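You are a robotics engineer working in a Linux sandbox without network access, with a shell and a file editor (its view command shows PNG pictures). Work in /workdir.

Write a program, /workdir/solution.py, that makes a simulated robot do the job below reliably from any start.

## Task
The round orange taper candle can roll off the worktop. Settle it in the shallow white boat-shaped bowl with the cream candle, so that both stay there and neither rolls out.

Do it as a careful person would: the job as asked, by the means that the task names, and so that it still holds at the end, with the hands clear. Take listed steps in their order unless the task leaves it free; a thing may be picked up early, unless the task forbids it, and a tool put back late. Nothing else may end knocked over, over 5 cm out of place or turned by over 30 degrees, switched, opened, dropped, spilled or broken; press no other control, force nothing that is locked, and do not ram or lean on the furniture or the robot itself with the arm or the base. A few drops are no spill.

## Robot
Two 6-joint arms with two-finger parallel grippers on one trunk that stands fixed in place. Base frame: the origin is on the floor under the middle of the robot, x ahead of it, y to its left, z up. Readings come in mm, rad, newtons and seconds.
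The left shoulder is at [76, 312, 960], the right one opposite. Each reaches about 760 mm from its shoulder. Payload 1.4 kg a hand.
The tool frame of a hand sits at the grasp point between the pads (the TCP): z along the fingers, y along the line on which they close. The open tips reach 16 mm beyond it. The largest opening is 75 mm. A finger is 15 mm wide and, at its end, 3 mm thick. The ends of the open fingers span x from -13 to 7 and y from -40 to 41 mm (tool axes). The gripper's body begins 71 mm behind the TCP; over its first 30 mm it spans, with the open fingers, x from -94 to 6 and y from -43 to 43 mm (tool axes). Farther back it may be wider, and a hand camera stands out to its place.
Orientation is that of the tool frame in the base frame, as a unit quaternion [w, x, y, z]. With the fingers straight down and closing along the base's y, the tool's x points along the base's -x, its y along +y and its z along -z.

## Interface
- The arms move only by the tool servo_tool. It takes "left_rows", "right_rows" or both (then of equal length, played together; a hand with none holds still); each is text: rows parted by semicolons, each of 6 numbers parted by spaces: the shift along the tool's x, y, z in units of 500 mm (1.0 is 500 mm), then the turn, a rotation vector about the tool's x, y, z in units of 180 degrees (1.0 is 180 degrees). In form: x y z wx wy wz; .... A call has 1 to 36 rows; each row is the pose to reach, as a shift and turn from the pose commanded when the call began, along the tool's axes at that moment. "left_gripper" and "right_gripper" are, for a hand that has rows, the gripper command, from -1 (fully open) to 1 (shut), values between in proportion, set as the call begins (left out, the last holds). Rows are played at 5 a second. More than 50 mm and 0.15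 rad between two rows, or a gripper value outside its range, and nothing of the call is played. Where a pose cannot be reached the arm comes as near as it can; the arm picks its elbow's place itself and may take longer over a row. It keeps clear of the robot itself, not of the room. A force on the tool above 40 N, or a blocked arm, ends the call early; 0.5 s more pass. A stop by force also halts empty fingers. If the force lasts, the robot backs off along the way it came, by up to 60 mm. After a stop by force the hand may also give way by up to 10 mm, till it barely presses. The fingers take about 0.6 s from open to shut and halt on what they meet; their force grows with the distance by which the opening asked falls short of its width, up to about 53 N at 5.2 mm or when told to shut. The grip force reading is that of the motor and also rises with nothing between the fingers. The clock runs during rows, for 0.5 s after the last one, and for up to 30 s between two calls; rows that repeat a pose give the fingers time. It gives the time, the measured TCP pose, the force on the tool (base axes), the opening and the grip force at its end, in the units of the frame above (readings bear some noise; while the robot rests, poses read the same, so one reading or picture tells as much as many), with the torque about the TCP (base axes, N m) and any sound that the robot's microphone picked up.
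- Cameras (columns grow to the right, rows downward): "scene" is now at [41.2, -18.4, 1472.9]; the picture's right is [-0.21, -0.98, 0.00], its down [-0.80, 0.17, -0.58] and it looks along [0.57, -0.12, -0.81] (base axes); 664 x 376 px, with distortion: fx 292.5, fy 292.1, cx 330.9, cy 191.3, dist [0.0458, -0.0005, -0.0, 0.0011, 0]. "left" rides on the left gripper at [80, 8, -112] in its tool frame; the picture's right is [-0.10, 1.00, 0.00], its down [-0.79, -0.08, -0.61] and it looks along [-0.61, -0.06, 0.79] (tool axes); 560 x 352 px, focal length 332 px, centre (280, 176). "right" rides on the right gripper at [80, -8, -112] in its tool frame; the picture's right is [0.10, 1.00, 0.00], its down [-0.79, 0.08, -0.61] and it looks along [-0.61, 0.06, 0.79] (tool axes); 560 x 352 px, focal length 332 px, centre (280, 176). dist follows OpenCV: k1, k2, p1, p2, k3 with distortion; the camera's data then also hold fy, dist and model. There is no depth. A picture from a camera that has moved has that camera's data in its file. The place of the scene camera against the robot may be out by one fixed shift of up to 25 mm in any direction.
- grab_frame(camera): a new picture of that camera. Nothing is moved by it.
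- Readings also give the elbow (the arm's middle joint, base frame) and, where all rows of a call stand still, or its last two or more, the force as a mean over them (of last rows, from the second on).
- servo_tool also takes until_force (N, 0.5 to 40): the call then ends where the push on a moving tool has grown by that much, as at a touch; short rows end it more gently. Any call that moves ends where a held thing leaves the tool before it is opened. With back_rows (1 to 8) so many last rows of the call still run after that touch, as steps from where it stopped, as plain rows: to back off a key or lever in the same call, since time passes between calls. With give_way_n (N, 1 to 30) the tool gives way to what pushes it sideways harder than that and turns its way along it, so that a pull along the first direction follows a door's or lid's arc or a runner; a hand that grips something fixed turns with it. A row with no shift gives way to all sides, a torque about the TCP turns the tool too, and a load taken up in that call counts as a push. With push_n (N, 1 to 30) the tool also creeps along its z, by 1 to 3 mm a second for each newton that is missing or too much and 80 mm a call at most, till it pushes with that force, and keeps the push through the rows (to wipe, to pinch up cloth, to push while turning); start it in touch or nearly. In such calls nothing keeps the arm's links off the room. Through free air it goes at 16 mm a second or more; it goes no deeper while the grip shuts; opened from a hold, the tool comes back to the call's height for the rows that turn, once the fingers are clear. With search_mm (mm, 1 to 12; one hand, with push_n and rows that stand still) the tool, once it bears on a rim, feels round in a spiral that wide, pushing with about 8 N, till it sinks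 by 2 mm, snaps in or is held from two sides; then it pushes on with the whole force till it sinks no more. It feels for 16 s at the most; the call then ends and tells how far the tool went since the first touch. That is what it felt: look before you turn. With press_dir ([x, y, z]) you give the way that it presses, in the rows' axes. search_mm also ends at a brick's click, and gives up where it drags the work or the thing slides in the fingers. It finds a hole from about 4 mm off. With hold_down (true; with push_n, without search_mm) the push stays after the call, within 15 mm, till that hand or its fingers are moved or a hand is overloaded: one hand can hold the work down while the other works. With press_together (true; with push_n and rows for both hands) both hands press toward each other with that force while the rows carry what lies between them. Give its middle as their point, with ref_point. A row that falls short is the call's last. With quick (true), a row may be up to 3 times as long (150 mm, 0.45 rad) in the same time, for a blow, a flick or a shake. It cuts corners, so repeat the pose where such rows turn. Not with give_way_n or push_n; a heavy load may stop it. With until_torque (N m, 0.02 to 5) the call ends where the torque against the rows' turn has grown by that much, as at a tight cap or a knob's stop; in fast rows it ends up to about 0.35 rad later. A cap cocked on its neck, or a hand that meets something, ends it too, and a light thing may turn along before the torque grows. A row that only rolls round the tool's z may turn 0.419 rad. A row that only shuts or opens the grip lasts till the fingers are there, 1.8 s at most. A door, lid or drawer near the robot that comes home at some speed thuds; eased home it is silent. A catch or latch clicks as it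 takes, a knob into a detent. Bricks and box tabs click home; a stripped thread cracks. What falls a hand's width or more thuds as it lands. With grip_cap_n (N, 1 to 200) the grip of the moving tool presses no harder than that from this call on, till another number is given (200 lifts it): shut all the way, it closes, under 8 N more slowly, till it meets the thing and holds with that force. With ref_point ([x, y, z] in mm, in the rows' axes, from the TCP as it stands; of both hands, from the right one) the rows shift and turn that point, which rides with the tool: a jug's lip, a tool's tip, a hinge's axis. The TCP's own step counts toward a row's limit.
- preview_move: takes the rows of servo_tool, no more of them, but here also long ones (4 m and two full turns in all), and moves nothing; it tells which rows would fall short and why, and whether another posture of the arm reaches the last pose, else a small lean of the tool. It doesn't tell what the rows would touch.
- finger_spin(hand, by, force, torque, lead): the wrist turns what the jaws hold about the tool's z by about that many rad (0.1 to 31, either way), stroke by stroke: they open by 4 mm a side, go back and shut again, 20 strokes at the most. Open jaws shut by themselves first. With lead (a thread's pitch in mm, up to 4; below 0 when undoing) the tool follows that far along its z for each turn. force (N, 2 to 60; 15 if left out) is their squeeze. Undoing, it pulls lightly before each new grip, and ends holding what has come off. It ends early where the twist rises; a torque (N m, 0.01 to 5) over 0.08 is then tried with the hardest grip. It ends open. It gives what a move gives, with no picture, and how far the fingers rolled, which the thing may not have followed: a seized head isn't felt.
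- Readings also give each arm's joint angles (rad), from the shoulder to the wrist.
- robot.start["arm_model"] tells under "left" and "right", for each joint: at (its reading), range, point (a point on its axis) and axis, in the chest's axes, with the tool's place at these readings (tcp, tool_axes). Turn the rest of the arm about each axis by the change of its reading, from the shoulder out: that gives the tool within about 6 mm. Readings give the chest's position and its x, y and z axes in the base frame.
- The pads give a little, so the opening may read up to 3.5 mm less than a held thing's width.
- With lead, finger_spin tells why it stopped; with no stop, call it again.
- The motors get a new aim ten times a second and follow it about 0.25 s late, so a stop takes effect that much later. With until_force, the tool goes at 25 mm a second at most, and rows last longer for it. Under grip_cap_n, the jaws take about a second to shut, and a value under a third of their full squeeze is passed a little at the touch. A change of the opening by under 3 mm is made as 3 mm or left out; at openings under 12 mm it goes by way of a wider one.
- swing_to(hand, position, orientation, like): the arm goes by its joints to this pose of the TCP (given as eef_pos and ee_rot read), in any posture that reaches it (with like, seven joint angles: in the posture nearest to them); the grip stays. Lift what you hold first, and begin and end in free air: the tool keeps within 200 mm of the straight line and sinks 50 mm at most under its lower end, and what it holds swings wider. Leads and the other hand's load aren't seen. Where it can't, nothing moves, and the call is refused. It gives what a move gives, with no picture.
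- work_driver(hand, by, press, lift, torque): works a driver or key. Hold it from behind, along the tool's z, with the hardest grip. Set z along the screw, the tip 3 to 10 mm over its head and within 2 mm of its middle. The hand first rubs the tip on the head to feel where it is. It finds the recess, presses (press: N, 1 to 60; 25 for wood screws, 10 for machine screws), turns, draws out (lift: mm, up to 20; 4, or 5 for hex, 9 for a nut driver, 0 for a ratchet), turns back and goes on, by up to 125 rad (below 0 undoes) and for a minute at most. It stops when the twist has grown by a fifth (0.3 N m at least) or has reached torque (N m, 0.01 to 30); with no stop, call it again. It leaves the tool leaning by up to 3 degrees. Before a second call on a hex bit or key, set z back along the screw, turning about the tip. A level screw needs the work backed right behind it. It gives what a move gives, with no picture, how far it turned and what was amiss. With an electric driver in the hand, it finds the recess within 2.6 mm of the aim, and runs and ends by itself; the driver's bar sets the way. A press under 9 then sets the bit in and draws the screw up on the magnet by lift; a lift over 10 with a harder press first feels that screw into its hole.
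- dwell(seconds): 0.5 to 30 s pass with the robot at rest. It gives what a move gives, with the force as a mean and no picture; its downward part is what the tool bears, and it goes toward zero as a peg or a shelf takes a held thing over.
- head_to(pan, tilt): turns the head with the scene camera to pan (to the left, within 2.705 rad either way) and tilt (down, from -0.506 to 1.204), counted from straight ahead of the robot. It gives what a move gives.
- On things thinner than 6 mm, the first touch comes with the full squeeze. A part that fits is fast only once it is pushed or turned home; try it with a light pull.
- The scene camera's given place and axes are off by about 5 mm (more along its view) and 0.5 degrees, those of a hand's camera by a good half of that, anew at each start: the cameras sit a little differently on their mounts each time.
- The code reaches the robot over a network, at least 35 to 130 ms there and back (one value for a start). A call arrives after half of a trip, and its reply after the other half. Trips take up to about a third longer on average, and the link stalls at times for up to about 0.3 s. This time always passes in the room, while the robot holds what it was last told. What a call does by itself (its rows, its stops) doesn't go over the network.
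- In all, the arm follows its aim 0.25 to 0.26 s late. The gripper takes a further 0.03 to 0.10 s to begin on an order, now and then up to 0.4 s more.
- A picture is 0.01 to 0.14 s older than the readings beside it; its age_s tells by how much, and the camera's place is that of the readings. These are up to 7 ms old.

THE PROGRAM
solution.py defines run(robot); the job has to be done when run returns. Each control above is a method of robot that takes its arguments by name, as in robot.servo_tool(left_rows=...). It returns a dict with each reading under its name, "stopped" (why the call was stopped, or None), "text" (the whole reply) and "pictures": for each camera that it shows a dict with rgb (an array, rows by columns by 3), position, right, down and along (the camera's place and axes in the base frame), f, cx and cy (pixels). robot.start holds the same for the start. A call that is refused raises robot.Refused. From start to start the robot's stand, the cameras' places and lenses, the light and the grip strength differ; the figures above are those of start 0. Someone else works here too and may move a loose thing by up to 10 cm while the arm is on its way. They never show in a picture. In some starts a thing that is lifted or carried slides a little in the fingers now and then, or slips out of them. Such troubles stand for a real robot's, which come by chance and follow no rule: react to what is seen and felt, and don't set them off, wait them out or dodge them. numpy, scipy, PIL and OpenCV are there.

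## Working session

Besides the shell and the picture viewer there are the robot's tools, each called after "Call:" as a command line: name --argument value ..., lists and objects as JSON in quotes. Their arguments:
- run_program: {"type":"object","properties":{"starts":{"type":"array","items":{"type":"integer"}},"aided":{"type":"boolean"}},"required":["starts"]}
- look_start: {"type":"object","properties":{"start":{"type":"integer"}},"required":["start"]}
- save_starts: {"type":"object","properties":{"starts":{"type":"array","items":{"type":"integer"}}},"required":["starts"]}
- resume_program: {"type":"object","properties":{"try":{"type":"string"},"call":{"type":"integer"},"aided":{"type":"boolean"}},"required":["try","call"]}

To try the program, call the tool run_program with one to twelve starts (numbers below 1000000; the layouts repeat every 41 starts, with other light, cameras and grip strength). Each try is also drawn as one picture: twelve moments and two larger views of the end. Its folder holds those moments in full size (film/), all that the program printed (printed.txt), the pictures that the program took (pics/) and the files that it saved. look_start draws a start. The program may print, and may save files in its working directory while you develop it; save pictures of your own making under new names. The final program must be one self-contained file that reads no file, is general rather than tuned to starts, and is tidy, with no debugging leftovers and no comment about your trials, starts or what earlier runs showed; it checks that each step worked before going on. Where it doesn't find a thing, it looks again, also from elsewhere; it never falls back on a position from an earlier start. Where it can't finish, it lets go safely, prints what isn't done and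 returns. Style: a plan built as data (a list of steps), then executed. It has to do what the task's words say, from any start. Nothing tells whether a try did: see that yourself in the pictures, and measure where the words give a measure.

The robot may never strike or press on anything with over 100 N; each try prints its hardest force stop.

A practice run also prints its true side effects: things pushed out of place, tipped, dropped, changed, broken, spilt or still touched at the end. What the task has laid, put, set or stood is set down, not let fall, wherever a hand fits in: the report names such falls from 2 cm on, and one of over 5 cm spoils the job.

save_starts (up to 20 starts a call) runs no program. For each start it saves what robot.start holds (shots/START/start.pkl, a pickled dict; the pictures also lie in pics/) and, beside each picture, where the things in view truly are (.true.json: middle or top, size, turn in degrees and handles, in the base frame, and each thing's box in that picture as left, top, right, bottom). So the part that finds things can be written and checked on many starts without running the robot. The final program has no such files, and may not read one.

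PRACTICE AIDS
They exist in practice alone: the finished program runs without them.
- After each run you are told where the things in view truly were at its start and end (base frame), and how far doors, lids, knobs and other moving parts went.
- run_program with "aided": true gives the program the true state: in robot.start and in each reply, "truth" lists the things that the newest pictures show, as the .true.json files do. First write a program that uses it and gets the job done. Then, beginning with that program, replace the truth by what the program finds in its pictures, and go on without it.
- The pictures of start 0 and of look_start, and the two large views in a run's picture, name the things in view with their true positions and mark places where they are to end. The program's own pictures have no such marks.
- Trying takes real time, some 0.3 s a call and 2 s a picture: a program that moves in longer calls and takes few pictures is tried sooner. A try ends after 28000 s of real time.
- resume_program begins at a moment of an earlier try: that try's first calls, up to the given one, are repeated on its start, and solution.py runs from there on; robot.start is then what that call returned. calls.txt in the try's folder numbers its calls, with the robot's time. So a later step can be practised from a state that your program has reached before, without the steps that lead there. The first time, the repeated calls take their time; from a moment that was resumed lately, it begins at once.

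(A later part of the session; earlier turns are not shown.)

View /workdir/pics/m0.png

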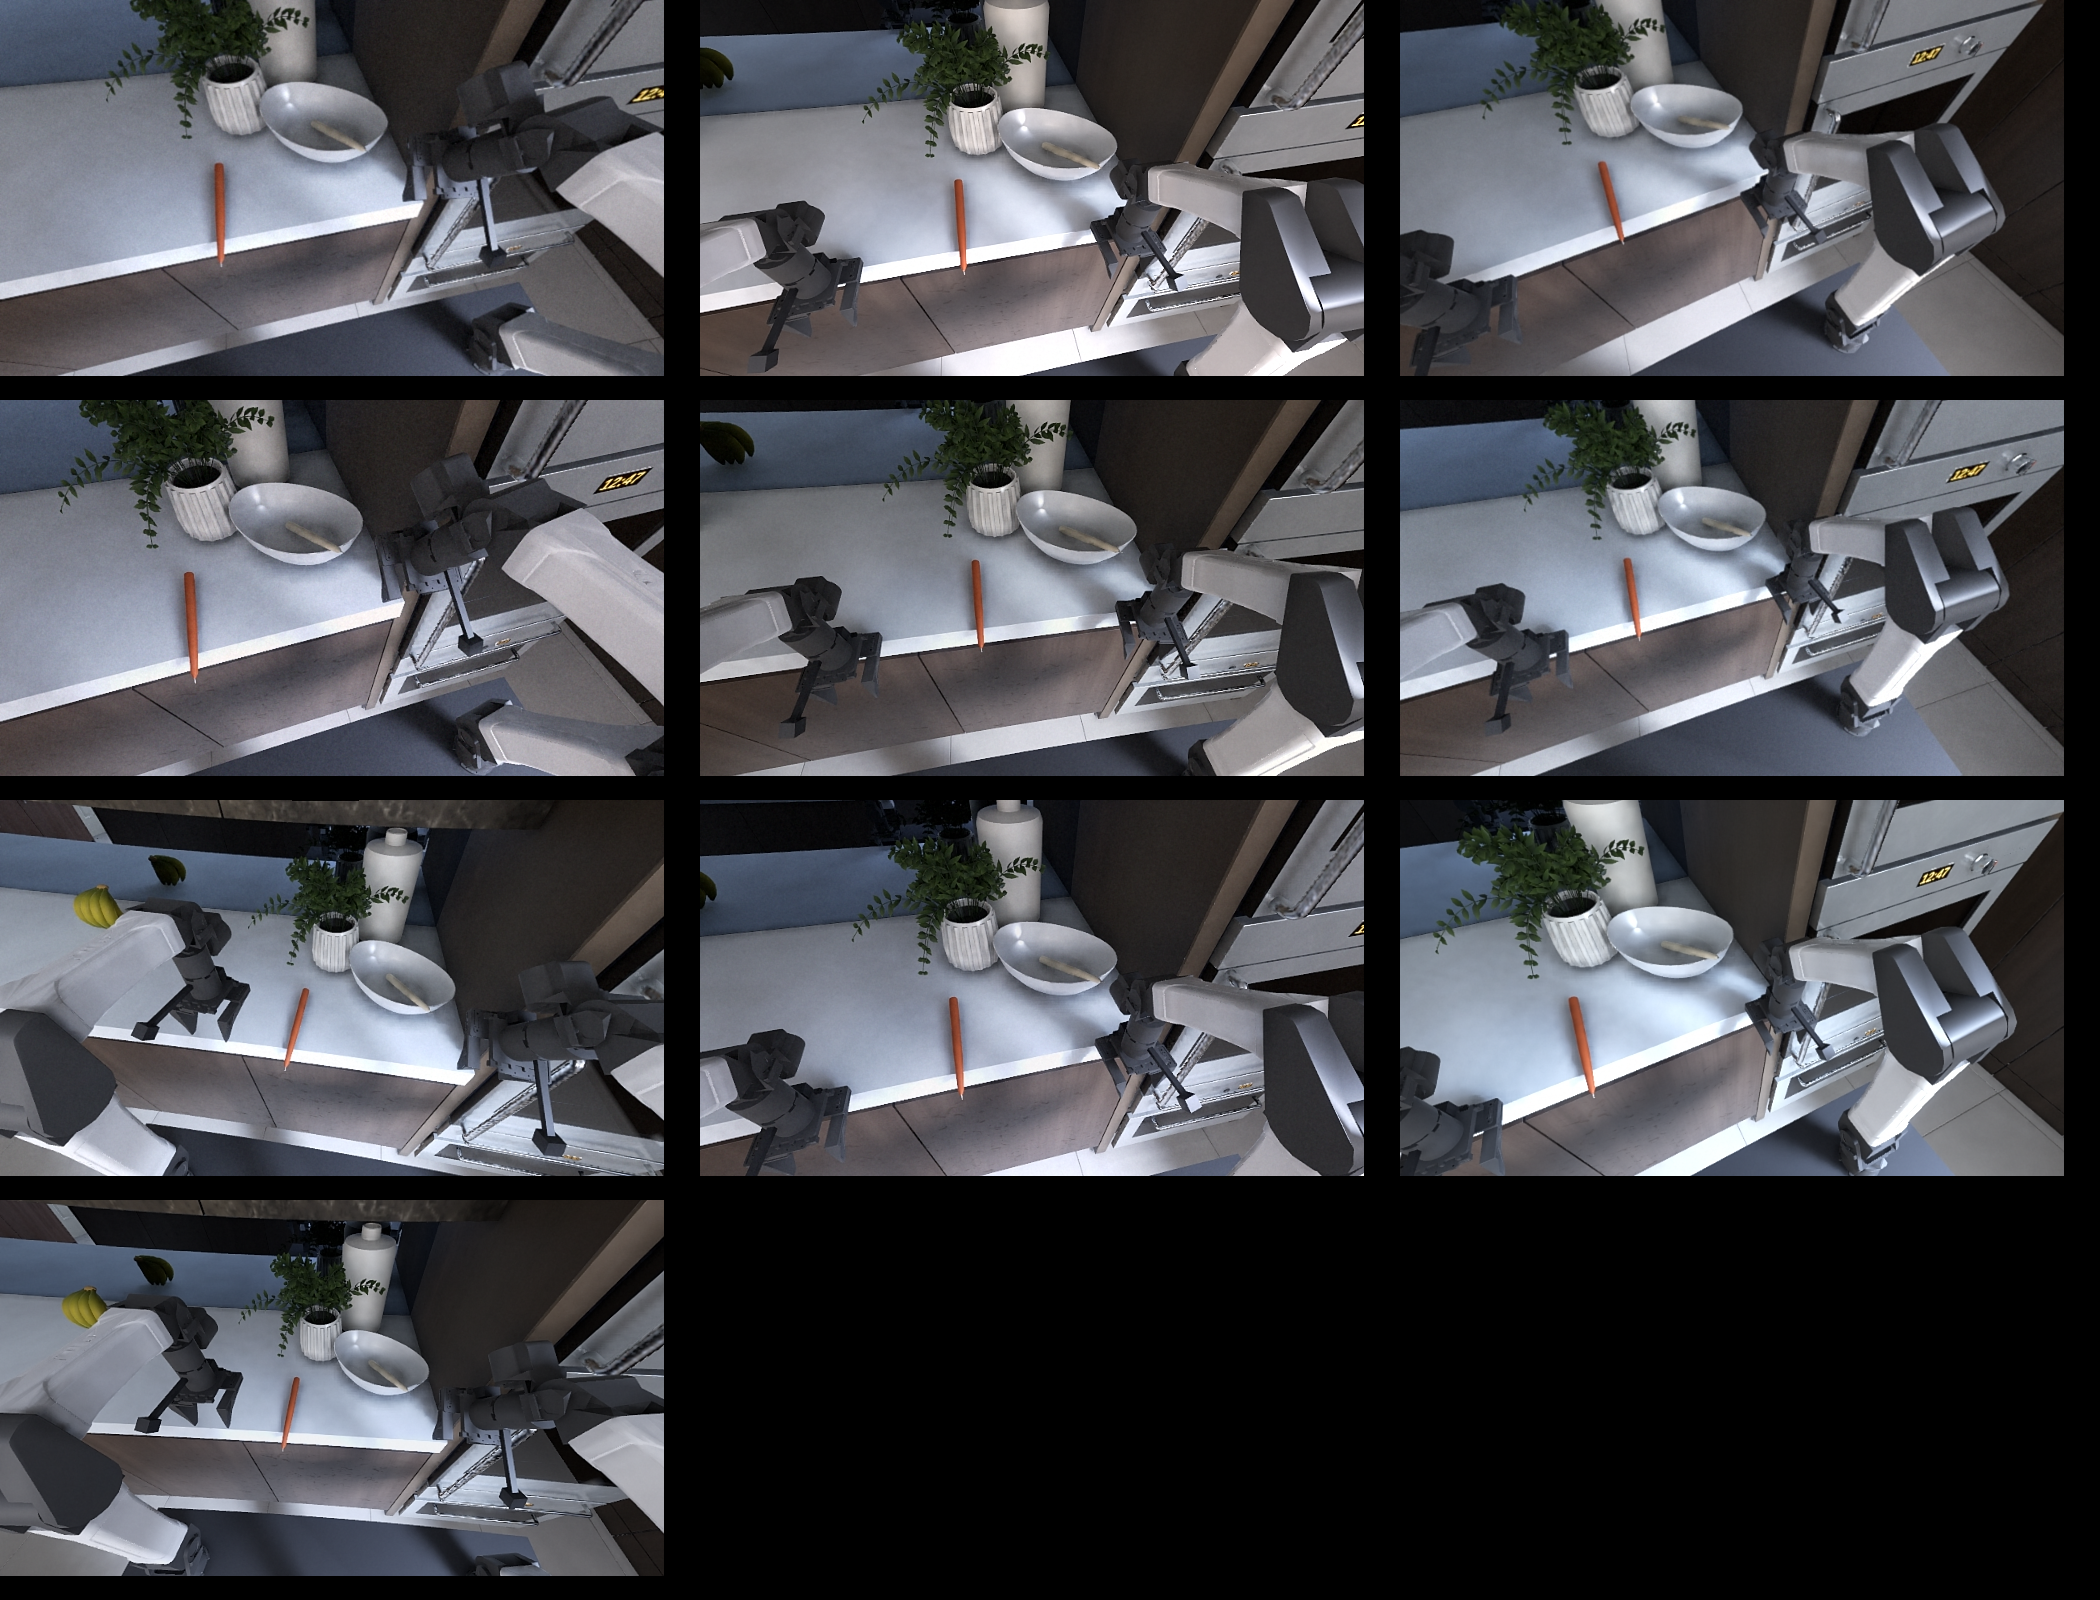

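View /workdir/pics/z0.png

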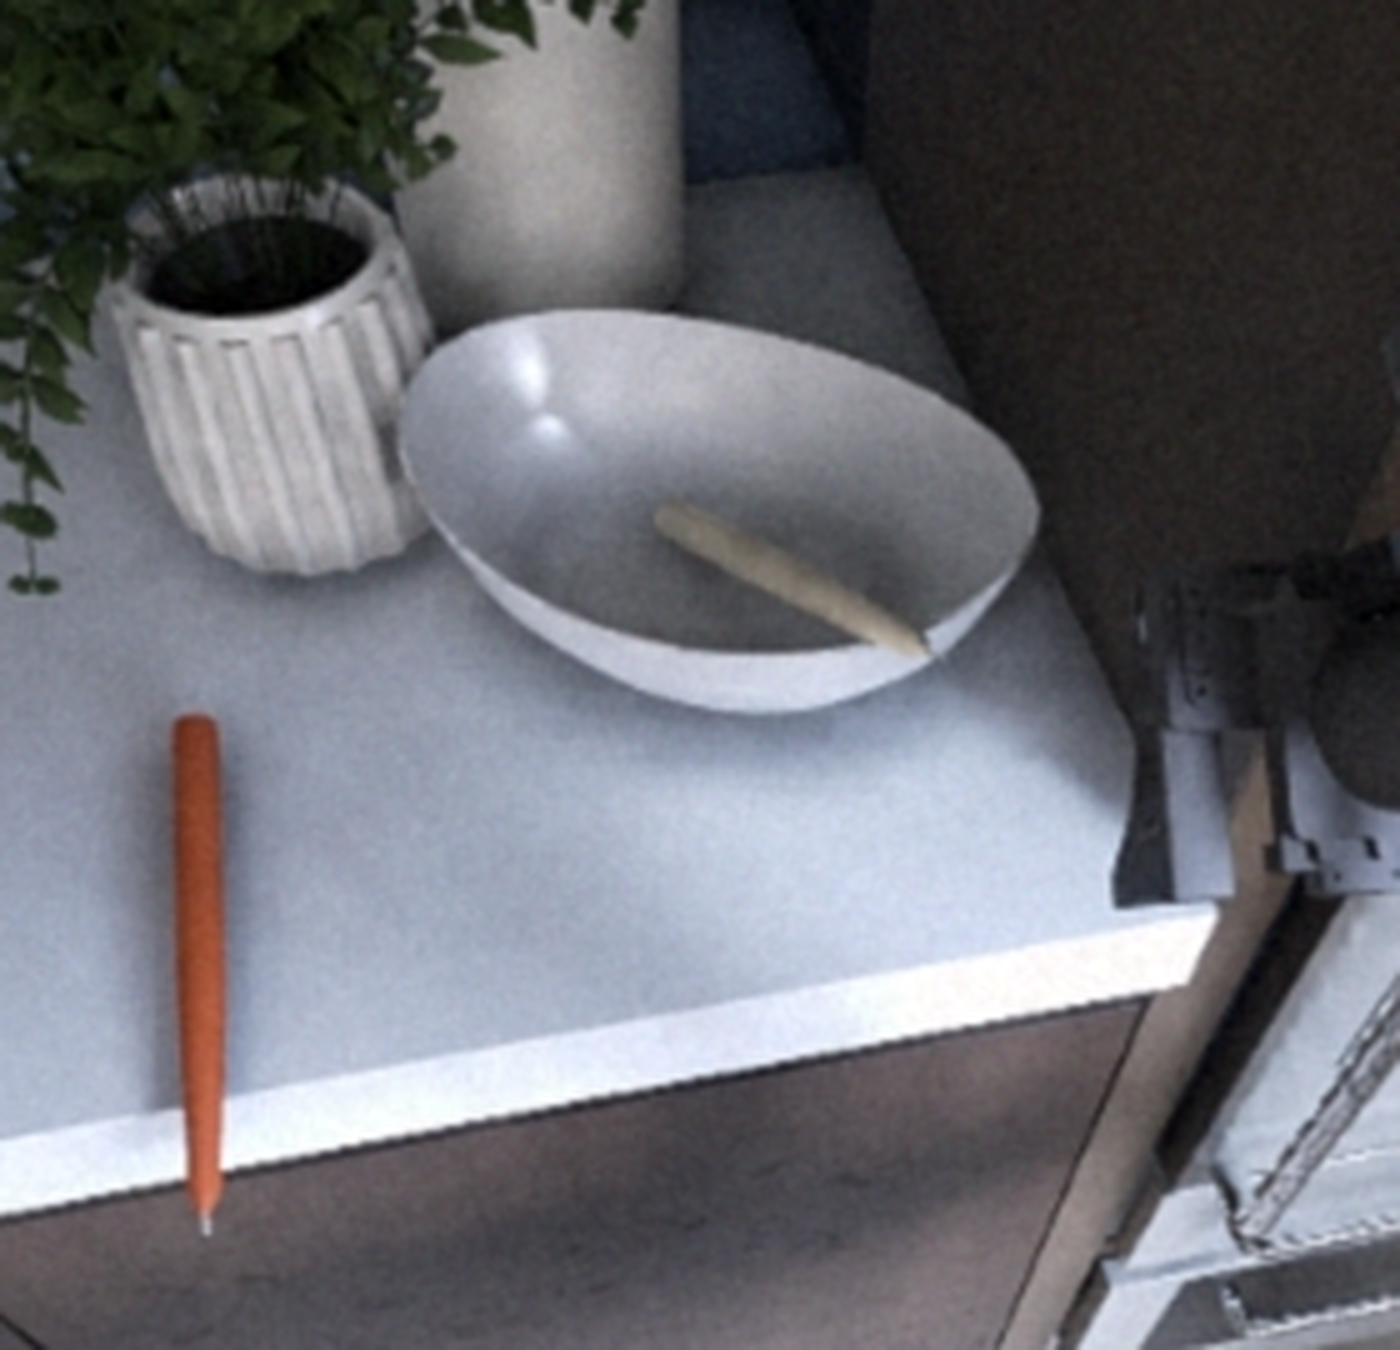

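Call:
save_starts --starts '[20,21,22,23,24,25,26,27,28,29,30,31,32,33,34,35,36,37,38,39]'

```text
shots/20: start.pkl, pics/000_scene.true.json, pics/000_right.true.json, pics/000_left.true.json
shots/21: start.pkl, pics/000_scene.true.json, pics/000_right.true.json, pics/000_left.true.json
shots/22: start.pkl, pics/000_scene.true.json, pics/000_right.true.json, pics/000_left.true.json
shots/23: start.pkl, pics/000_scene.true.json, pics/000_right.true.json, pics/000_left.true.json
shots/24: start.pkl, pics/000_scene.true.json, pics/000_right.true.json, pics/000_left.true.json
shots/25: start.pkl, pics/000_scene.true.json, pics/000_right.true.json, pics/000_left.true.json
shots/26: start.pkl, pics/000_scene.true.json, pics/000_right.true.json, pics/000_left.true.json
shots/27: start.pkl, pics/000_scene.true.json, pics/000_right.true.json, pics/000_left.true.json
shots/28: start.pkl, pics/000_scene.true.json, pics/000_right.true.json, pics/000_left.true.json
shots/29: start.pkl, pics/000_scene.true.json, pics/000_right.true.json, pics/000_left.true.json
shots/30: start.pkl, pics/000_scene.true.json, pics/000_right.true.json, pics/000_left.true.json
shots/31: start.pkl, pics/000_scene.true.json, pics/000_right.true.json, pics/000_left.true.json
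shots/32: start.pkl, pics/000_scene.true.json, pics/000_right.true.json, pics/000_left.true.json
shots/33: start.pkl, pics/000_scene.true.json, pics/000_right.true.json, pics/000_left.true.json
shots/34: start.pkl, pics/000_scene.true.json, pics/000_right.true.json, pics/000_left.true.json
shots/35: start.pkl, pics/000_scene.true.json, pics/000_right.true.json, pics/000_left.true.json
shots/36: start.pkl, pics/000_scene.true.json, pics/000_right.true.json, pics/000_left.true.json
shots/37: start.pkl, pics/000_scene.true.json, pics/000_right.true.json, pics/000_left.true.json
shots/38: start.pkl, pics/000_scene.true.json, pics/000_right.true.json, pics/000_left.true.json
shots/39: start.pkl, pics/000_scene.true.json, pics/000_right.true.json, pics/000_left.true.json
```

```bash
cd /workdir; python3 - <<E
import pickle,json
for i in range(40):
    s=pickle.load(open(f'/workdir/shots/{i}/start.pkl','rb'))
    t=json.load(open(f'/workdir/shots/{i}/pics/000_scene.true.json'))['things']
    p=s['pictures']['scene']
    print(i,[(x['centre'],x.get('yaw')) for x in t[:2]],'L',[round(v) for v in s['left_eef_pos']],'R',[round(v) for v in s['right_eef_pos']],p['f'])
E
pip list 2>/dev/null | head -50
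```

```text
0 [([425.0, 149.0, 929.0], -90.0), ([585.0, -108.0, 967.0], -128.0)] L [236, 463, 1034] R [297, -246, 1030] 292.5
1 [([475.0, 49.0, 929.0], -90.0), ([635.0, -208.0, 967.0], -128.0)] L [308, 301, 885] R [307, -298, 884] 294.6
2 [([525.0, 49.0, 929.0], -90.0), ([685.0, -208.0, 967.0], -128.0)] L [302, 300, 889] R [307, -298, 883] 276.1
3 [([425.0, 149.0, 929.0], -90.0), ([585.0, -108.0, 967.0], -128.0)] L [237, 463, 1034] R [300, -246, 1034] 309.2
4 [([475.0, 49.0, 929.0], -90.0), ([635.0, -208.0, 967.0], -128.0)] L [306, 302, 885] R [305, -302, 884] 297.9
5 [([475.0, 99.0, 929.0], -90.0), ([635.0, -158.0, 967.0], -128.0)] L [307, 300, 885] R [307, -298, 884] 263.2
6 [([425.0, 149.0, 929.0], -90.0), ([585.0, -108.0, 967.0], -128.0)] L [306, 301, 1029] R [300, -246, 1035] 251.1
7 [([475.0, 49.0, 929.0], -90.0), ([635.0, -208.0, 967.0], -128.0)] L [306, 302, 886] R [306, -303, 884] 302.3
8 [([475.0, 99.0, 929.0], -90.0), ([635.0, -158.0, 967.0], -128.0)] L [307, 302, 885] R [303, -300, 884] 306.9
9 [([425.0, 149.0, 929.0], -90.0), ([585.0, -108.0, 967.0], -128.0)] L [306, 300, 1033] R [300, -246, 1034] 225.3
10 [([475.0, 49.0, 929.0], -90.0), ([635.0, -208.0, 967.0], -128.0)] L [307, 300, 885] R [305, -300, 884] 267.4
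11 [([525.0, 99.0, 929.0], -90.0), ([685.0, -158.0, 967.0], -128.0)] L [307, 300, 884] R [305, -299, 884] 241.8
12 [([425.0, 149.0, 929.0], -90.0), ([585.0, -108.0, 967.0], -128.0)] L [235, 460, 1035] R [300, -246, 1034] 303.1
13 [([475.0, 49.0, 929.0], -90.0), ([635.0, -208.0, 967.0], -128.0)] L [307, 302, 885] R [306, -300, 884] 264.3
14 [([475.0, 99.0, 929.0], -90.0), ([635.0, -158.0, 967.0], -128.0)] L [306, 300, 885] R [305, -298, 884] 249.4
15 [([475.0, 49.0, 929.0], -90.0), ([635.0, -208.0, 967.0], -128.0)] L [309, 302, 885] R [308, -301, 885] 224.8
16 [([475.0, 99.0, 929.0], -90.0), ([635.0, -158.0, 967.0], -128.0)] L [307, 299, 885] R [306, -299, 884] 225.9
17 [([475.0, 49.0, 929.0], -90.0), ([635.0, -208.0, 967.0], -128.0)] L [307, 300, 885] R [307, -298, 884] 292.1
18 [([525.0, 49.0, 929.0], -90.0), ([685.0, -208.0, 967.0], -128.0)] L [306, 298, 885] R [306, -302, 884] 222.9
19 [([475.0, 49.0, 929.0], -90.0), ([635.0, -208.0, 967.0], -128.0)] L [308, 298, 885] R [307, -300, 885] 295.9
20 [([475.0, 99.0, 929.0], -90.0), ([635.0, -158.0, 967.0], -128.0)] L [307, 298, 886] R [308, -300, 885] 298.7
21 [([475.0, 49.0, 929.0], -90.0), ([635.0, -208.0, 967.0], -128.0)] L [306, 298, 884] R [305, -302, 884] 289.4
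22 [([475.0, 99.0, 929.0], -90.0), ([635.0, -158.0, 967.0], -128.0)] L [306, 298, 885] R [306, -300, 884] 291.2
23 [([475.0, 99.0, 929.0], -90.0), ([635.0, -158.0, 967.0], -128.0)] L [307, 300, 885] R [306, -299, 884] 293.6
24 [([525.0, 49.0, 929.0], -90.0), ([685.0, -208.0, 967.0], -128.0)] L [306, 298, 885] R [307, -303, 884] 239.3
25 [([475.0, 99.0, 929.0], -90.0), ([635.0, -158.0, 967.0], -128.0)] L [306, 300, 884] R [306, -302, 884] 257.8
26 [([475.0, 99.0, 929.0], -90.0), ([635.0, -158.0, 967.0], -128.0)] L [306, 300, 885] R [306, -298, 884] 281.6
27 [([525.0, 99.0, 929.0], -90.0), ([685.0, -158.0, 967.0], -128.0)] L [394, 299, 892] R [308, -302, 885] 307.0
28 [([525.0, 99.0, 929.0], -90.0), ([685.0, -158.0, 967.0], -128.0)] L [306, 299, 885] R [306, -302, 884] 289.3
29 [([475.0, 99.0, 929.0], -90.0), ([635.0, -158.0, 967.0], -128.0)] L [307, 300, 885] R [306, -300, 884] 223.6
30 [([525.0, 49.0, 929.0], -90.0), ([685.0, -208.0, 967.0], -128.0)] L [306, 300, 885] R [307, -302, 884] 232.7
31 [([525.0, 99.0, 929.0], -90.0), ([685.0, -158.0, 967.0], -128.0)] L [306, 297, 884] R [304, -302, 884] 223.5
32 [([525.0, 49.0, 929.0], -90.0), ([685.0, -208.0, 967.0], -128.0)] L [308, 300, 885] R [305, -300, 884] 226.2
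33 [([525.0, 99.0, 929.0], -90.0), ([685.0, -158.0, 967.0], -128.0)] L [306, 301, 886] R [308, -300, 885] 253.7
34 [([475.0, 99.0, 929.0], -90.0), ([635.0, -158.0, 967.0], -128.0)] L [306, 300, 885] R [307, -299, 885] 234.3
35 [([475.0, 99.0, 929.0], -90.0), ([635.0, -158.0, 967.0], -128.0)] L [306, 300, 885] R [307, -303, 884] 228.0
36 [([525.0, 49.0, 929.0], -90.0), ([685.0, -208.0, 967.0], -128.0)] L [398, 300, 896] R [307, -302, 885] 258.4
37 [([475.0, 99.0, 929.0], -90.0), ([635.0, -158.0, 967.0], -128.0)] L [305, 302, 885] R [306, -300, 885] 310.4
38 [([475.0, 99.0, 929.0], -90.0), ([635.0, -158.0, 967.0], -128.0)] L [304, 298, 887] R [307, -299, 884] 239.6
39 [([525.0, 99.0, 929.0], -90.0), ([685.0, -158.0, 967.0], -128.0)] L [307, 300, 885] R [306, -303, 884] 294.4
```

```bash
mkdir -p /workdir/dev; cd /workdir/dev; cat > kin.py <<'E'
import numpy as np, pickle
from scipy.spatial.transform import Rotation as Rot
from scipy.optimize import least_squares
def rotm(ax,a):
    x,y,z=ax; K=np.array([[0,-z,y],[z,0,-x],[-y,x,0]])
    return np.eye(3)+np.sin(a)*K+(1-np.cos(a))*K@K
class Arm:
    def __init__(s,start,side):
        m=start['arm_model'][side]; use=[0,1,3,4,5,6]; s.use=use
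        s.at=np.array(m['at'])[use]; s.rng=np.array(m['range'])[use]
        s.pt=np.array(m['point'])[use]+start['chest position']; s.ax=np.array(m['axis'])[use]
        s.ax/=np.linalg.norm(s.ax,axis=1)[:,None]
        s.tcp=np.array(m['tcp'])+start['chest position']; s.R0=Rot.from_matrix(np.array(m['tool_axes']).T).as_matrix()
    def fk(s,q,full=False):
        R=np.eye(3); t=np.zeros(3); pts=[];axs=[]
        for i in range(6):
            pts.append(R@s.pt[i]+t); axs.append(R@s.ax[i])
            Q=rotm(s.ax[i],q[i]-s.at[i]); t=t+R@(s.pt[i]-Q@s.pt[i]); R=R@Q
        p=R@s.tcp+t; R=R@s.R0
        return (p,R,np.array(pts),np.array(axs)) if full else (p,R)
    def ik(s,p,R,q0=None,it=40,margin=0.0):
        q=np.array([0.2,0.7,1.0,0.8,1.57,0]) if q0 is None else np.array(q0,float)
        for _ in range(it):
            pp,RR,pts,axs=s.fk(q,True)
            e=np.r_[p-pp,200*Rot.from_matrix(R@RR.T).as_rotvec()]
            if np.abs(e).max()<0.05: break
            J=np.c_[np.cross(axs,pp-pts),200*axs].T
            dq=np.linalg.solve(J.T@J+25*np.eye(6),J.T@e)
            dq*=min(1,0.4/np.abs(dq).max())
            q=np.clip(q+dq,s.rng[:,0]+margin,s.rng[:,1]-margin)
        return q,np.linalg.norm(e)
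def toolR(az,pitch,roll=0,elev=0):
    # candle axis azimuth az (pointing away from the robot), tool pitched forward by pitch, rolled about candle axis
    R0=np.diag([-1.,1,-1])
    return Rot.from_euler('z',az,degrees=True).as_matrix()@Rot.from_euler('y',elev,degrees=True).as_matrix()@Rot.from_euler('x',roll,degrees=True).as_matrix()@Rot.from_euler('y',-pitch,degrees=True).as_matrix()@R0
if __name__=='__main__':
    st=pickle.load(open('../shots/1/start.pkl','rb'))
    A=Arm(st,'right'); L=Arm(st,'left')
    p,R,pts,axs=A.fk(A.at,True)
    print(np.round((pts-p)@R,1)); print(np.round(pts,1))
    np.set_printoptions(precision=2,suppress=True)
    for c in [(425,149),(475,49),(475,99),(525,49),(525,99)]:
        print('candle',c)
        for name,arm,rolls in (('R',A,(0,10,20,30)),('L',L,(0,))):
          for off in (0,-40,-80):
            out=[]
            for roll in rolls:
                for pitch in range(0,90,3):
                    q,e=arm.ik(np.array([c[0]+off,c[1],935]),toolR(0,pitch,roll))
                    if e<0.5: break
                out.append((roll,pitch))
            print(name,off,out)
        b=np.array([c[0]+160,c[1]-257,975.])
        for off in (0,-40,-80):
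            out=[]
            for roll in (0,-15,-30,-45,-60):
                for pitch in range(0,90,3):
                    q,e=A.ik(b+off*np.array([.616,.788,0]),toolR(52,pitch,roll))
                    if e<0.5: break
                out.append((roll,pitch))
            print('bowl',off,out)
E
python3 kin.py
```

```text
[[ 2.466e+02  1.000e-01 -3.590e+01]
 [ 2.264e+02  4.000e-01 -7.680e+01]
 [ 1.886e+02  2.100e+00 -3.380e+02]
 [-4.400e+01  6.000e-01 -2.403e+02]
 [-8.350e+01 -1.000e-01 -1.664e+02]
 [-4.390e+01  0.000e+00 -1.310e+02]]
[[  59.9 -300.2  919.2]
 [  79.9 -300.1  960.1]
 [ 116.6 -299.9 1221.5]
 [ 349.6 -298.5 1124.8]
 [ 389.4 -298.3 1051. ]
 [ 350.  -298.3 1015.5]]
candle (425, 149)
R 0 [(0, 45), (10, 33), (20, 18), (30, 9)]
R -40 [(0, 39), (10, 24), (20, 9), (30, 0)]
R -80 [(0, 30), (10, 15), (20, 0), (30, 0)]
L 0 [(0, 0)]
L -40 [(0, 0)]
L -80 [(0, 0)]
bowl 0 [(0, 36), (-15, 27), (-30, 18), (-45, 9), (-60, 0)]
bowl -40 [(0, 27), (-15, 18), (-30, 9), (-45, 0), (-60, 0)]
bowl -80 [(0, 21), (-15, 9), (-30, 0), (-45, 0), (-60, 0)]
candle (475, 49)
R 0 [(0, 27), (10, 18), (20, 12), (30, 3)]
R -40 [(0, 21), (10, 9), (20, 3), (30, 0)]
R -80 [(0, 12), (10, 3), (20, 0), (30, 0)]
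L 0 [(0, 12)]
L -40 [(0, 3)]
L -80 [(0, 0)]
bowl 0 [(0, 45), (-15, 33), (-30, 18), (-45, 6), (-60, 0)]
bowl -40 [(0, 39), (-15, 24), (-30, 9), (-45, 0), (-60, 0)]
bowl -80 [(0, 33), (-15, 15), (-30, 0), (-45, 0), (-60, 0)]
candle (475, 99)
R 0 [(0, 39), (10, 30), (20, 21), (30, 12)]
R -40 [(0, 33), (10, 21), (20, 9), (30, 0)]
R -80 [(0, 24), (10, 12), (20, 0), (30, 0)]
L 0 [(0, 6)]
L -40 [(0, 0)]
L -80 [(0, 0)]
bowl 0 [(0, 45), (-15, 36), (-30, 24), (-45, 12), (-60, 3)]
bowl -40 [(0, 39), (-15, 27), (-30, 12), (-45, 3), (-60, 0)]
bowl -80 [(0, 33), (-15, 18), (-30, 3), (-45, 0), (-60, 0)]
candle (525, 49)
R 0 [(0, 39), (10, 30), (20, 24), (30, 15)]
R -40 [(0, 30), (10, 21), (20, 15), (30, 6)]
R -80 [(0, 21), (10, 12), (20, 3), (30, 0)]
L 0 [(0, 21)]
L -40 [(0, 15)]
L -80 [(0, 6)]
bowl 0 [(0, 60), (-15, 48), (-30, 33), (-45, 18), (-60, 9)]
bowl -40 [(0, 54), (-15, 39), (-30, 24), (-45, 12), (-60, 0)]
bowl -80 [(0, 48), (-15, 30), (-30, 15), (-45, 3), (-60, 0)]
candle (525, 99)
R 0 [(0, 48), (10, 39), (20, 30), (30, 24)]
R -40 [(0, 42), (10, 33), (20, 21), (30, 12)]
R -80 [(0, 33), (10, 24), (20, 12), (30, 3)]
L 0 [(0, 15)]
L -40 [(0, 9)]
L -80 [(0, 0)]
bowl 0 [(0, 60), (-15, 48), (-30, 36), (-45, 24), (-60, 15)]
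bowl -40 [(0, 54), (-15, 39), (-30, 27), (-45, 15), (-60, 6)]
bowl -80 [(0, 45), (-15, 33), (-30, 18), (-45, 3), (-60, 0)]
```

```bash
cd /workdir/dev; cat > cam.py <<'E'
import numpy as np, cv2, pickle
def axes(p): return np.array([p['right'],p['down'],p['along']],float)
def proj(p,X):
    c=(np.atleast_2d(X)-p['position'])@axes(p).T
    x,y=c[:,0]/c[:,2],c[:,1]/c[:,2]
    if 'dist' in p:
        k1,k2,p1,p2,k3=p['dist']; r=x*x+y*y; g=1+k1*r+k2*r*r+k3*r**3
        x,y=x*g+2*p1*x*y+p2*(r+2*x*x),y*g+p1*(r+2*y*y)+2*p2*x*y
    return np.c_[p['f']*x+p['cx'],p.get('fy',p['f'])*y+p['cy']]
def rays(p,uv):
    uv=np.atleast_2d(np.array(uv,float))
    K=np.array([[p['f'],0,p['cx']],[0,p.get('fy',p['f']),p['cy']],[0,0,1]])
    n=cv2.undistortPoints(uv.reshape(-1,1,2),K,np.array(p.get('dist',np.zeros(5)),float)).reshape(-1,2)
    d=np.c_[n,np.ones(len(n))]@axes(p); return d/np.linalg.norm(d,axis=1)[:,None]
def onz(p,uv,z):
    d=rays(p,uv); return p['position']+d*((z-p['position'][2])/d[:,2])[:,None]
def start(i): return pickle.load(open(f'/workdir/shots/{i}/start.pkl','rb'))
E
python3 - <<E
from cam import *
p=start(0)['pictures']['scene']
z=lambda x,y:(180+x/5-.5,20+y/5-.5)
np.set_printoptions(precision=0,suppress=True)
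print('edge',onz(p,[z(0,1140),z(1215,905),z(865,165),z(1040,560)],920))
print('orange',onz(p,[z(195,718),z(205,1210),z(206,1235)],929))
print('cream foot',onz(p,[z(660,515)],937),'tip',onz(p,[z(940,658)],1035))
print('pot',onz(p,[z(310,572)],920),'vase',onz(p,[z(680,300)],920))
import json
for i in range(0,12):
    p=start(i)['pictures']['scene']; print(p['dist'],p['cx'],p['cy'])
E
python3 - <<E
from PIL import Image
W=Image.new('RGB',(1700,1000))
W.paste(Image.open('/workdir/shots/12/pics/000_scene.png').convert('RGB').crop((380,100,664,376)).resize((852,828),Image.LANCZOS),(0,0))
W.paste(Image.open('/workdir/shots/1/pics/000_scene.png').convert('RGB').crop((0,176,200,376)).resize((800,800),Image.LANCZOS),(860,0))
W.crop((0,0,1660,830)).save('/workdir/pics/z1.png')
E
```

```text
edge [[ 353.  228.  920.]
 [ 359. -297.  920.]
 [ 988. -295.  920.]
 [ 590. -291.  920.]]
orange [[560. 152. 929.]
 [301. 145. 929.]
 [291. 145. 929.]]
cream foot [[649. -93. 937.]] tip [[ 430. -177. 1035.]]
pot [[662.  96. 920.]] vase [[ 862. -142.  920.]]
[ 0. -0. -0.  0.  0.] 330.9 191.3
[ 0. -0. -0.  0.  0.] 330.9 191.3
[ 0. -0. -0.  0.  0.] 330.9 191.3
[ 0. -0. -0.  0.  0.] 330.9 191.3
[ 0. -0. -0.  0.  0.] 330.9 191.3
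[ 0. -0. -0.  0.  0.] 330.9 191.3
[ 0. -0. -0.  0.  0.] 330.9 191.3
[ 0. -0. -0.  0.  0.] 330.9 191.3
[ 0. -0. -0.  0.  0.] 330.9 191.3
[ 0. -0. -0.  0.  0.] 330.9 191.3
[ 0. -0. -0.  0.  0.] 330.9 191.3
[ 0. -0. -0.  0.  0.] 330.9 191.3
```

View /workdir/pics/z1.png

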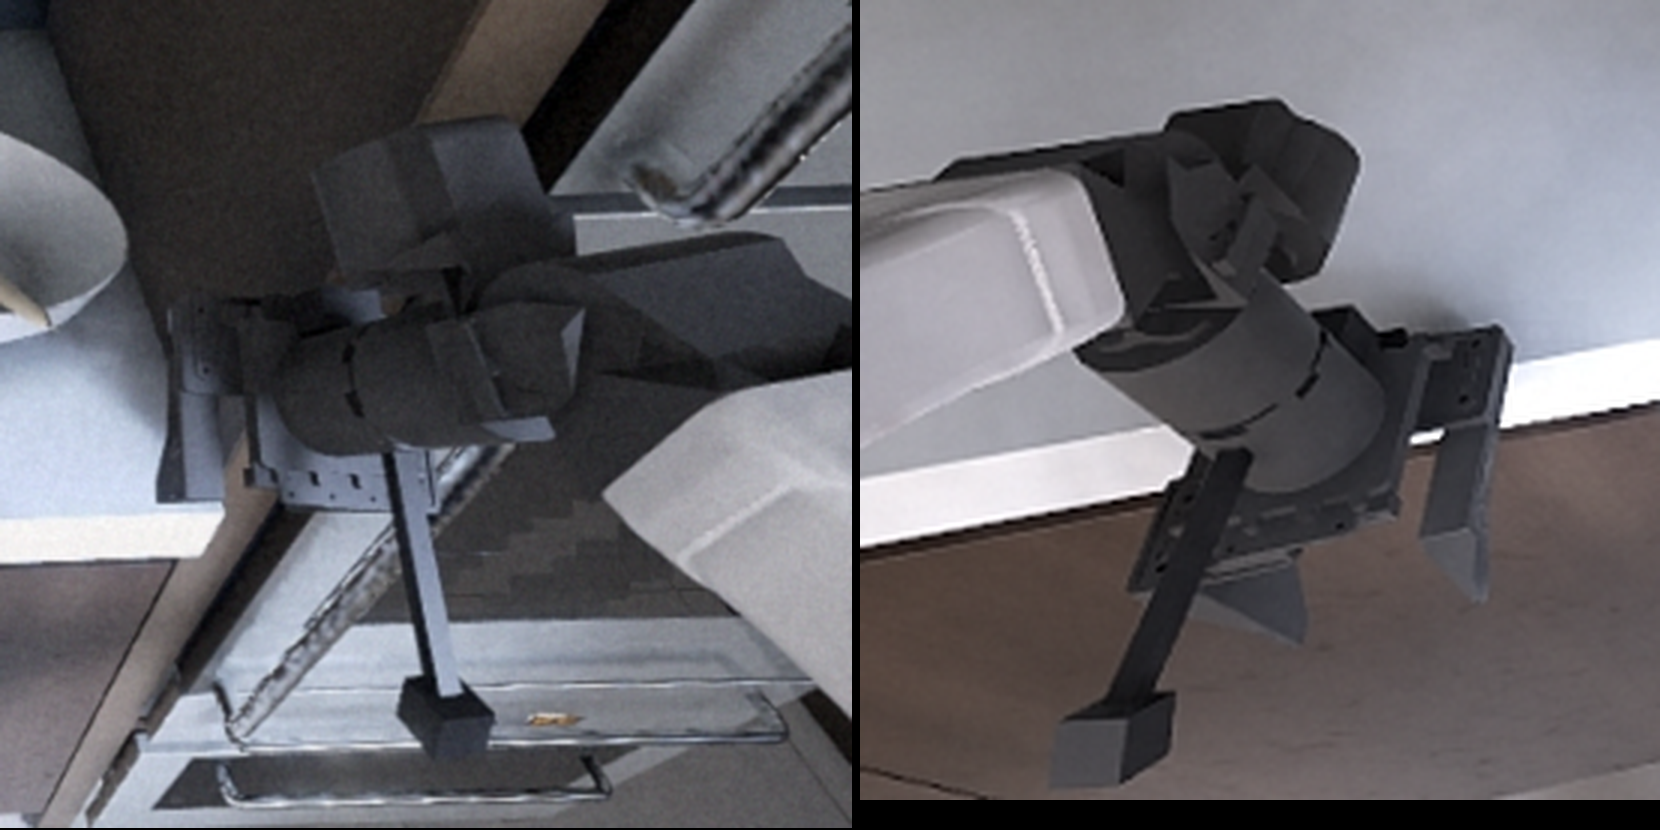

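```bash
cd /workdir/dev; python3 - <<E
from cam import *
import json
np.set_printoptions(precision=1,suppress=True)
for i in range(0,40,2):
    p=start(i)['pictures']['scene']; t=json.load(open(f'../shots/{i}/pics/000_scene.true.json'))['things']
    rgb=p['rgb'].astype(float); r,g,b=rgb[...,0],rgb[...,1],rgb[...,2]
    m=((r>1.45*g)&(r>1.9*b)&(r>60)).astype(np.uint8)
    n,l,s,c=cv2.connectedComponentsWithStats(m); k=1+np.argmax(s[1:,4])
    v,u=np.nonzero(l==k); P=onz(p,np.c_[u,v],929)
    c=np.array(t[0]['centre'])
    print(i,s[k,4],P[:,0].min().round()-c[0],P[:,0].max().round()-c[0],(P[:,1].mean()-c[1]).round(1), np.median(rgb[l==k],0), p['dist'][0])
E
cat > /workdir/solution.py <<'E'
import numpy as np, pickle
from scipy.spatial.transform import Rotation as Rot
def toolR(az,pitch,roll=0,elev=0):
    return Rot.from_euler('ZYXY'[:3],[az,elev,roll],degrees=True).as_matrix()@Rot.from_euler('y',-pitch,degrees=True).as_matrix()@np.diag([-1.,1,-1])
def run(robot):
    st={'r':robot.start}; log=[]
    def pose():
        r=st['r']; w,x,y,z=r['right_ee_rot']; return np.array(r['right_eef_pos']),Rot.from_quat([x,y,z,w]).as_matrix()
    def go(p,R,step=25,**kw):
        p0,R0=pose(); d=R0.T@(np.array(p,float)-p0); w=Rot.from_matrix(R0.T@R).as_rotvec()
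        n=int(min(34,max(1,np.ceil(np.linalg.norm(d)/step),np.ceil(np.linalg.norm(w)/0.08))))
        rows=[np.r_[d*k/n/500,w*k/n/np.pi] for k in list(range(1,n+1))+[n,n]]
        st['r']=r=robot.servo_tool(right_rows='; '.join(' '.join('%.5f'%v for v in row) for row in rows),**kw)
        p1,R1=pose(); print('go',np.round(p),'err',np.round(p1-p,1),np.degrees(Rot.from_matrix(R1@R.T).as_rotvec()).round(1),r['stopped'],r['right_wrist_force'],r['right_joint angles'],list(r.get('pictures',{})))
        return r
    def snap(cam):
        r=robot.grab_frame(camera=cam); log.append(r); return r
    T=robot.start['truth']; print(T)
    T=T['things'] if isinstance(T,dict) and 'things' in T else T
    b=np.array([635.,-208,920])
    go([290,-290,1030],toolR(0,15))
    print(st['r']['text'])
    r=snap('scene'); print(r['text'])
    for p,R in [((400,-250,1100),toolR(10,25)),((480,-240,1110),toolR(10,35)),((540,-230,1110),toolR(10,45)),((500,-150,1110),toolR(-20,35,25)),((500,-270,1100),toolR(45,25,-25)),((400,-200,1000),toolR(0,25)),((420,-60,1000),toolR(-30,15,20)),((400,-250,1100),toolR(10,25))]:
        go(p,R); go(p,R); snap('right'); snap('scene')
    pickle.dump(log,open('log.pkl','wb'))
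E
```

```text
0 723 -121.0 133.0 -0.2 [143.  71.  49.] 0.0458
2 516 -124.0 136.0 17.6 [141.  72.  49.] 0.0458
4 598 -112.0 145.0 -5.5 [130.  64.  42.] 0.0458
6 398 -101.0 148.0 10.9 [159.  83.  61.] 0.0458
8 772 -103.0 151.0 -9.9 [159.  84.  61.] 0.0458
10 462 -127.0 122.0 0.5 [137.  74.  55.] 0.0458
12 682 -110.0 139.0 19.1 [149.  77.  56.] 0.0458
14 516 -132.0 121.0 -4.8 [150.  78.  56.] 0.0458
16 399 -116.0 137.0 13.0 [156.  79.  56.] 0.0458
18 225 -117.0 130.0 -9.8 [156.  83.  60.] 0.0458
20 913 -116.0 140.0 16.0 [158.  80.  56.] 0.0458
22 621 -124.0 128.0 7.5 [154.  81.  59.] 0.0458
24 267 -125.0 131.0 -13.9 [126.  65.  46.] 0.0458
26 688 -122.0 133.0 7.6 [137.  69.  49.] 0.0458
28 487 -109.0 153.0 15.6 [128.  63.  44.] 0.0458
30 392 -97.0 159.0 -1.7 [137.  71.  49.] 0.0458
32 278 -98.0 151.0 -6.3 [143.   75.5  54. ] 0.0458
34 303 -104.0 145.0 -5.1 [124.  66.  49.] 0.0458
36 400 -127.0 128.0 10.5 [152.  77.  53.] 0.0458
38 365 -118.0 138.0 -2.9 [125.  65.  45.] 0.0458
```

Call:
run_program --starts '[1]' --aided true

```text
start 1: the program ran to its end; ended at 34 s after 34 calls; force stops 0; side effects: none; picture: runs/003_start1/film.png
truly, at the start (base frame, mm): taper candle middle [475.0, 49.0, 929.0], turned -90.0 degrees; boat-shaped fruit bowl middle [635.0, -208.0, 967.0], turned -128.0 degrees; taper candle middle [584.0, -230.0, 986.0], turned -85.0 degrees
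truly, at the end (base frame, mm): taper candle middle [475.0, 49.0, 929.0], turned -90.0 degrees; boat-shaped fruit bowl middle [635.0, -208.0, 967.0], turned -128.0 degrees; taper candle middle [584.0, -230.0, 986.0], turned -85.0 degrees; potted fern middle [729.0, 29.0, 1096.0], turned -90.0 degrees; ribbed plant pot middle [760.0, -17.0, 995.0], turned -90.0 degrees
.47, -0.5, -1.74]
right_ft_torque: [0.08, -0.03, 0.0]
right_finger_gap: 75.1
right_finger_force: 0.2
right_joint angles: [0.04, -0.204, 0.0, 1.803, 1.29, 1.573, 0.035]
right_elbow: [26.0, -301.0, 1218.0]
right joints allow a turn about the tool's z of: [2.094, -2.269]
chest position: [-0.1, -0.2, 960.1]
chest axes: [[1.0, 0.0, 0.0], [0.0, 1.0, 0.0], [0.0, 0.0, 1.0]]
head pan, tilt: [-0.194, 0.845]
taken
go [ 400 -250 1100] err [-3.3 -0.8  1.4] [-0.4 -0.7 -0.7] None [-4.2, -0.4, -3.7] [0.148, 0.12, 0.0, 1.218, 1.358, 1.573, -0.017] []
go [ 400 -250 1100] err [0.4 0.  1. ] [-0.2 -0.1 -0.1] None [-3.2, -0.6, -3.2] [0.145, 0.147, 0.0, 1.185, 1.374, 1.564, -0.028] []
go [ 480 -240 1110] err [-1.7  2.6  0.8] [-0.   0.3  0.3] None [-0.4, 0.9, 0.4] [0.143, 0.314, 0.0, 0.99, 1.232, 1.55, -0.03] []
go [ 480 -240 1110] err [ 0.9  0.5 -2. ] [-0.   0.1 -0. ] None [0.4, -0.4, 0.6] [0.138, 0.316, 0.0, 1.002, 1.215, 1.548, -0.031] []
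go [ 540 -230 1110] err [-1.1 -1.8  4. ] [ 0.1 -0.1  0.1] None [-2.8, -0.9, -1.2] [0.134, 0.379, 0.0, 0.983, 0.995, 1.541, -0.03] []
go [ 540 -230 1110] err [ 1.4 -0.1  2.8] [ 0.  -0.5  0.2] None [-1.2, 0.4, -0.6] [0.136, 0.38, 0.0, 0.99, 0.979, 1.541, -0.03] []
go [ 500 -150 1110] err [ 4.4  1.  -8.5] [-0.1  0.7  0.4] None [0.7, -0.3, -0.2] [0.283, 0.305, 0.0, 1.127, 0.99, 1.625, 0.744] []
go [ 500 -150 1110] err [1.2 0.6 0.5] [ 0.2 -0.3 -0.2] None [4.8, 1.3, 2.2] [0.286, 0.286, 0.0, 1.127, 0.991, 1.634, 0.756] []
go [ 500 -270 1100] err [-3.9  1.  -2.2] [ 0.1  0.9 -0.2] None [4.1, 1.6, 3.6] [0.161, 0.305, 0.0, 1.089, 1.157, 1.632, -0.737] []
go [ 500 -270 1100] err [-1.3  0.8  1.3] [ 0.2 -0.  -0.1] None [-1.6, -0.2, -1.9] [0.161, 0.305, 0.0, 1.08, 1.152, 1.632, -0.74] []
go [ 400 -200 1000] err [ 3.3 -3.   0. ] [-0.7 -0.5  0.3] None [4.3, 1.0, 1.9] [0.307, 0.093, 0.0, 1.663, 0.96, 1.709, 0.267] []
go [ 400 -200 1000] err [ 1.  -1.3 -0.7] [-0.3  0.  -0.3] None [1.2, -1.0, 0.4] [0.311, 0.093, 0.0, 1.663, 0.97, 1.705, 0.286] []
go [ 420  -60 1000] err [-3.5 -1.4  4. ] [ 0.2 -0.2 -0. ] None [-3.2, -3.4, -1.5] [0.522, 0.281, 0.0, 1.454, 0.972, 1.628, 1.08] []
go [ 420  -60 1000] err [-1.1 -0.3  0.6] [ 0.1 -0.1 -0. ] None [-3.8, -1.7, -1.3] [0.522, 0.293, 0.0, 1.452, 0.963, 1.628, 1.08] []
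go [ 400 -250 1100] err [ 4.5  3.1 -6.2] [0.1 0.6 0. ] None [1.6, -0.1, 0.2] [0.148, 0.161, 0.0, 1.199, 1.356, 1.559, -0.021] []
go [ 400 -250 1100] err [ 0.6  0.  -1.2] [ 0.2  0.1 -0.2] None [0.2, 1.4, -1.7] [0.141, 0.147, 0.0, 1.196, 1.367, 1.555, -0.024] []
```

```bash
cd /workdir; ls runs/003_start1 runs/003_start1/pics | head -80; head -c 2500 runs/003_start1/printed.txt; python3 - <<E
from PIL import Image
import glob
f=sorted(glob.glob('/workdir/runs/003_start1/pics/*right.png'))
print(f)
W=Image.new('RGB',(560*3,352*3))
for j,x in enumerate(f[-9:]): W.paste(Image.open(x),((j%3)*560,(j//3)*352))
W.save('pics/z2.png')
E
```

```text
runs/003_start1:
calls.txt
film
film.png
log.pkl
pics
printed.txt
solution.py

runs/003_start1/pics:
000_left.json
000_left.png
000_right.json
000_right.png
000_scene.json
000_scene.png
002_scene.json
002_scene.png
005_right.json
005_right.png
006_scene.json
006_scene.png
009_right.json
009_right.png
010_scene.json
010_scene.png
013_right.json
013_right.png
014_scene.json
014_scene.png
017_right.json
017_right.png
018_scene.json
018_scene.png
022_right.json
022_right.png
023_scene.json
023_scene.png
026_right.json
026_right.png
027_scene.json
027_scene.png
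030_right.json
030_right.png
031_scene.json
031_scene.png
034_right.json
034_right.png
035_scene.json
035_scene.png
[{'name': 'taper candle', 'centre': [475.0, 49.0, 929.0], 'size': [20.0, 20.0, 240.0], 'yaw': -90.0, 'tilt': 92, 'foot_top_z': [912.0, 946.0]}, {'name': 'boat-shaped fruit bowl', 'centre': [635.0, -208.0, 967.0], 'size': [312.0, 218.0, 93.0], 'yaw': -128.0, 'tilt': 0, 'foot_top_z': [920.0, 1013.0]}, {'name': 'taper candle', 'centre': [584.0, -230.0, 986.0], 'size': [20.0, 20.0, 240.0], 'yaw': -85.0, 'tilt': 66, 'foot_top_z': [924.0, 1048.0]}]
go [ 290 -290 1030] err [ 0.8  0.2 -1.9] [0.4 0.4 0.3] None [0.9, -1.0, -2.0] [0.04, -0.204, 0.0, 1.803, 1.29, 1.573, 0.035] []
t: 2.2
left_eef_pos: [307.8, 301.3, 885.3]
left_ee_rot: [0.005, 0.0, 1.0, -0.001]
left_wrist_force: [-0.4, 0.2, 0.4]
left_mean force: [0.12, 0.52, 0.08]
left_ft_torque: [0.01, 0.0, 0.01]
left_finger_gap: 75.1
left_finger_force: 0.1
left_joint angles: [-0.005, 0.136, 0.0, 2.063, 0.932, 1.569, -0.005]
left_elbow: [116.2, 300.0, 1221.9]
right_eef_pos: [290.8, -289.8, 1028.1]
right_ee_rot: [0.127, -0.002, 0.992, 0.004]
right_wrist_force: [0.9, -1.0, -2.0]
right_mean force: [0.47, -0.5, -1.74]
right_ft_torque: [0.08, -0.03, 0.0]
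right_finger_gap: 75.1
right_finger_force: 0.2
right_joint angles: [0.04, -0.204, 0.0, 1.803, 1.29, 1.573, 0.035]
right_elbow: [26.0, -301.0, 1218.0]
right joints allow a turn about the tool's z of: [2.094, -2.269]
chest position: [-0.1, -0.2, 960.1]
chest axes: [[1.0, 0.0, 0.0], [0.0, 1.0, 0.0], [0.0, 0.0, 1.0]]
head pan, tilt: [-0.194, 0.845]
taken
go [ 400 -250 1100] err [-3.3 -0.8  1.4] [-0.4 -0.7 -0.7] None [-4.2, -0.4, -3.7] [0.148, 0.12, 0.0, 1.218, 1.358, 1.573, -0.017] []
go [ 400 -250 1100] err [0.4 0.  1. ] [-0.2 -0.1 -0.1] None [-3.2, -0.6, -3.2] [0.145, 0.147, 0.0, 1.185, 1.374, 1.564, -0.028] []
go [ 480 -240 1110] err [-1.7  2.6  0.8] [-0.   0.3  0.3] None [-0.4, 0.9, 0.4] [0.143, 0.314, 0.0, 0.99, 1.232, 1.55, -0.03] []
go [ 480 -240 1110] err [ 0.9  0.5 -2. ] [-0.   0.1 -0. ] None [0.4, -0.4, 0.6] [0.138, 0.316, 0.0, 1.002, 1.215, 1.548, -0.031] []
go [ 540 -230 1110] err [-1.1 -1.8  4. ] [ 0.1 -0.1  0.1] None [-2.8, -0.9, -1.2] [0.134, 0.379, 0.0, 0.983, 0.995, 1.541, -0.03] []
go [ 540 -230 1110] err [ 1.4 -0.1  2.8] [ 0.  -0.5  0.2] None [-1.2, 0.4, -0.6] [0.136, 0.38, 0.0, 0.99, 0.979, 1.541, -0.03] []
go [ 500 -150 1110] err [ 4.4  1.  -8.5] [-0.1  0.7  0.4] None [0.7, -0.3, -0.2] [0.283, 0.305, 0.0, 1.127, 0.99, 1.625, 0.744] []
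go [ 500 -150 1110] err [1.2 0.6 0.5] [ 0.2 -0.3 -0.2] None [4.8, 1.3, 2.2] [0.286, 0.286, 0.0, 1.127, 0.991, 1.634, 0.756]['/workdir/runs/003_start1/pics/000_right.png', '/workdir/runs/003_start1/pics/005_right.png', '/workdir/runs/003_start1/pics/009_right.png', '/workdir/runs/003_start1/pics/013_right.png', '/workdir/runs/003_start1/pics/017_right.png', '/workdir/runs/003_start1/pics/022_right.png', '/workdir/runs/003_start1/pics/026_right.png', '/workdir/runs/003_start1/pics/030_right.png', '/workdir/runs/003_start1/pics/034_right.png']
```

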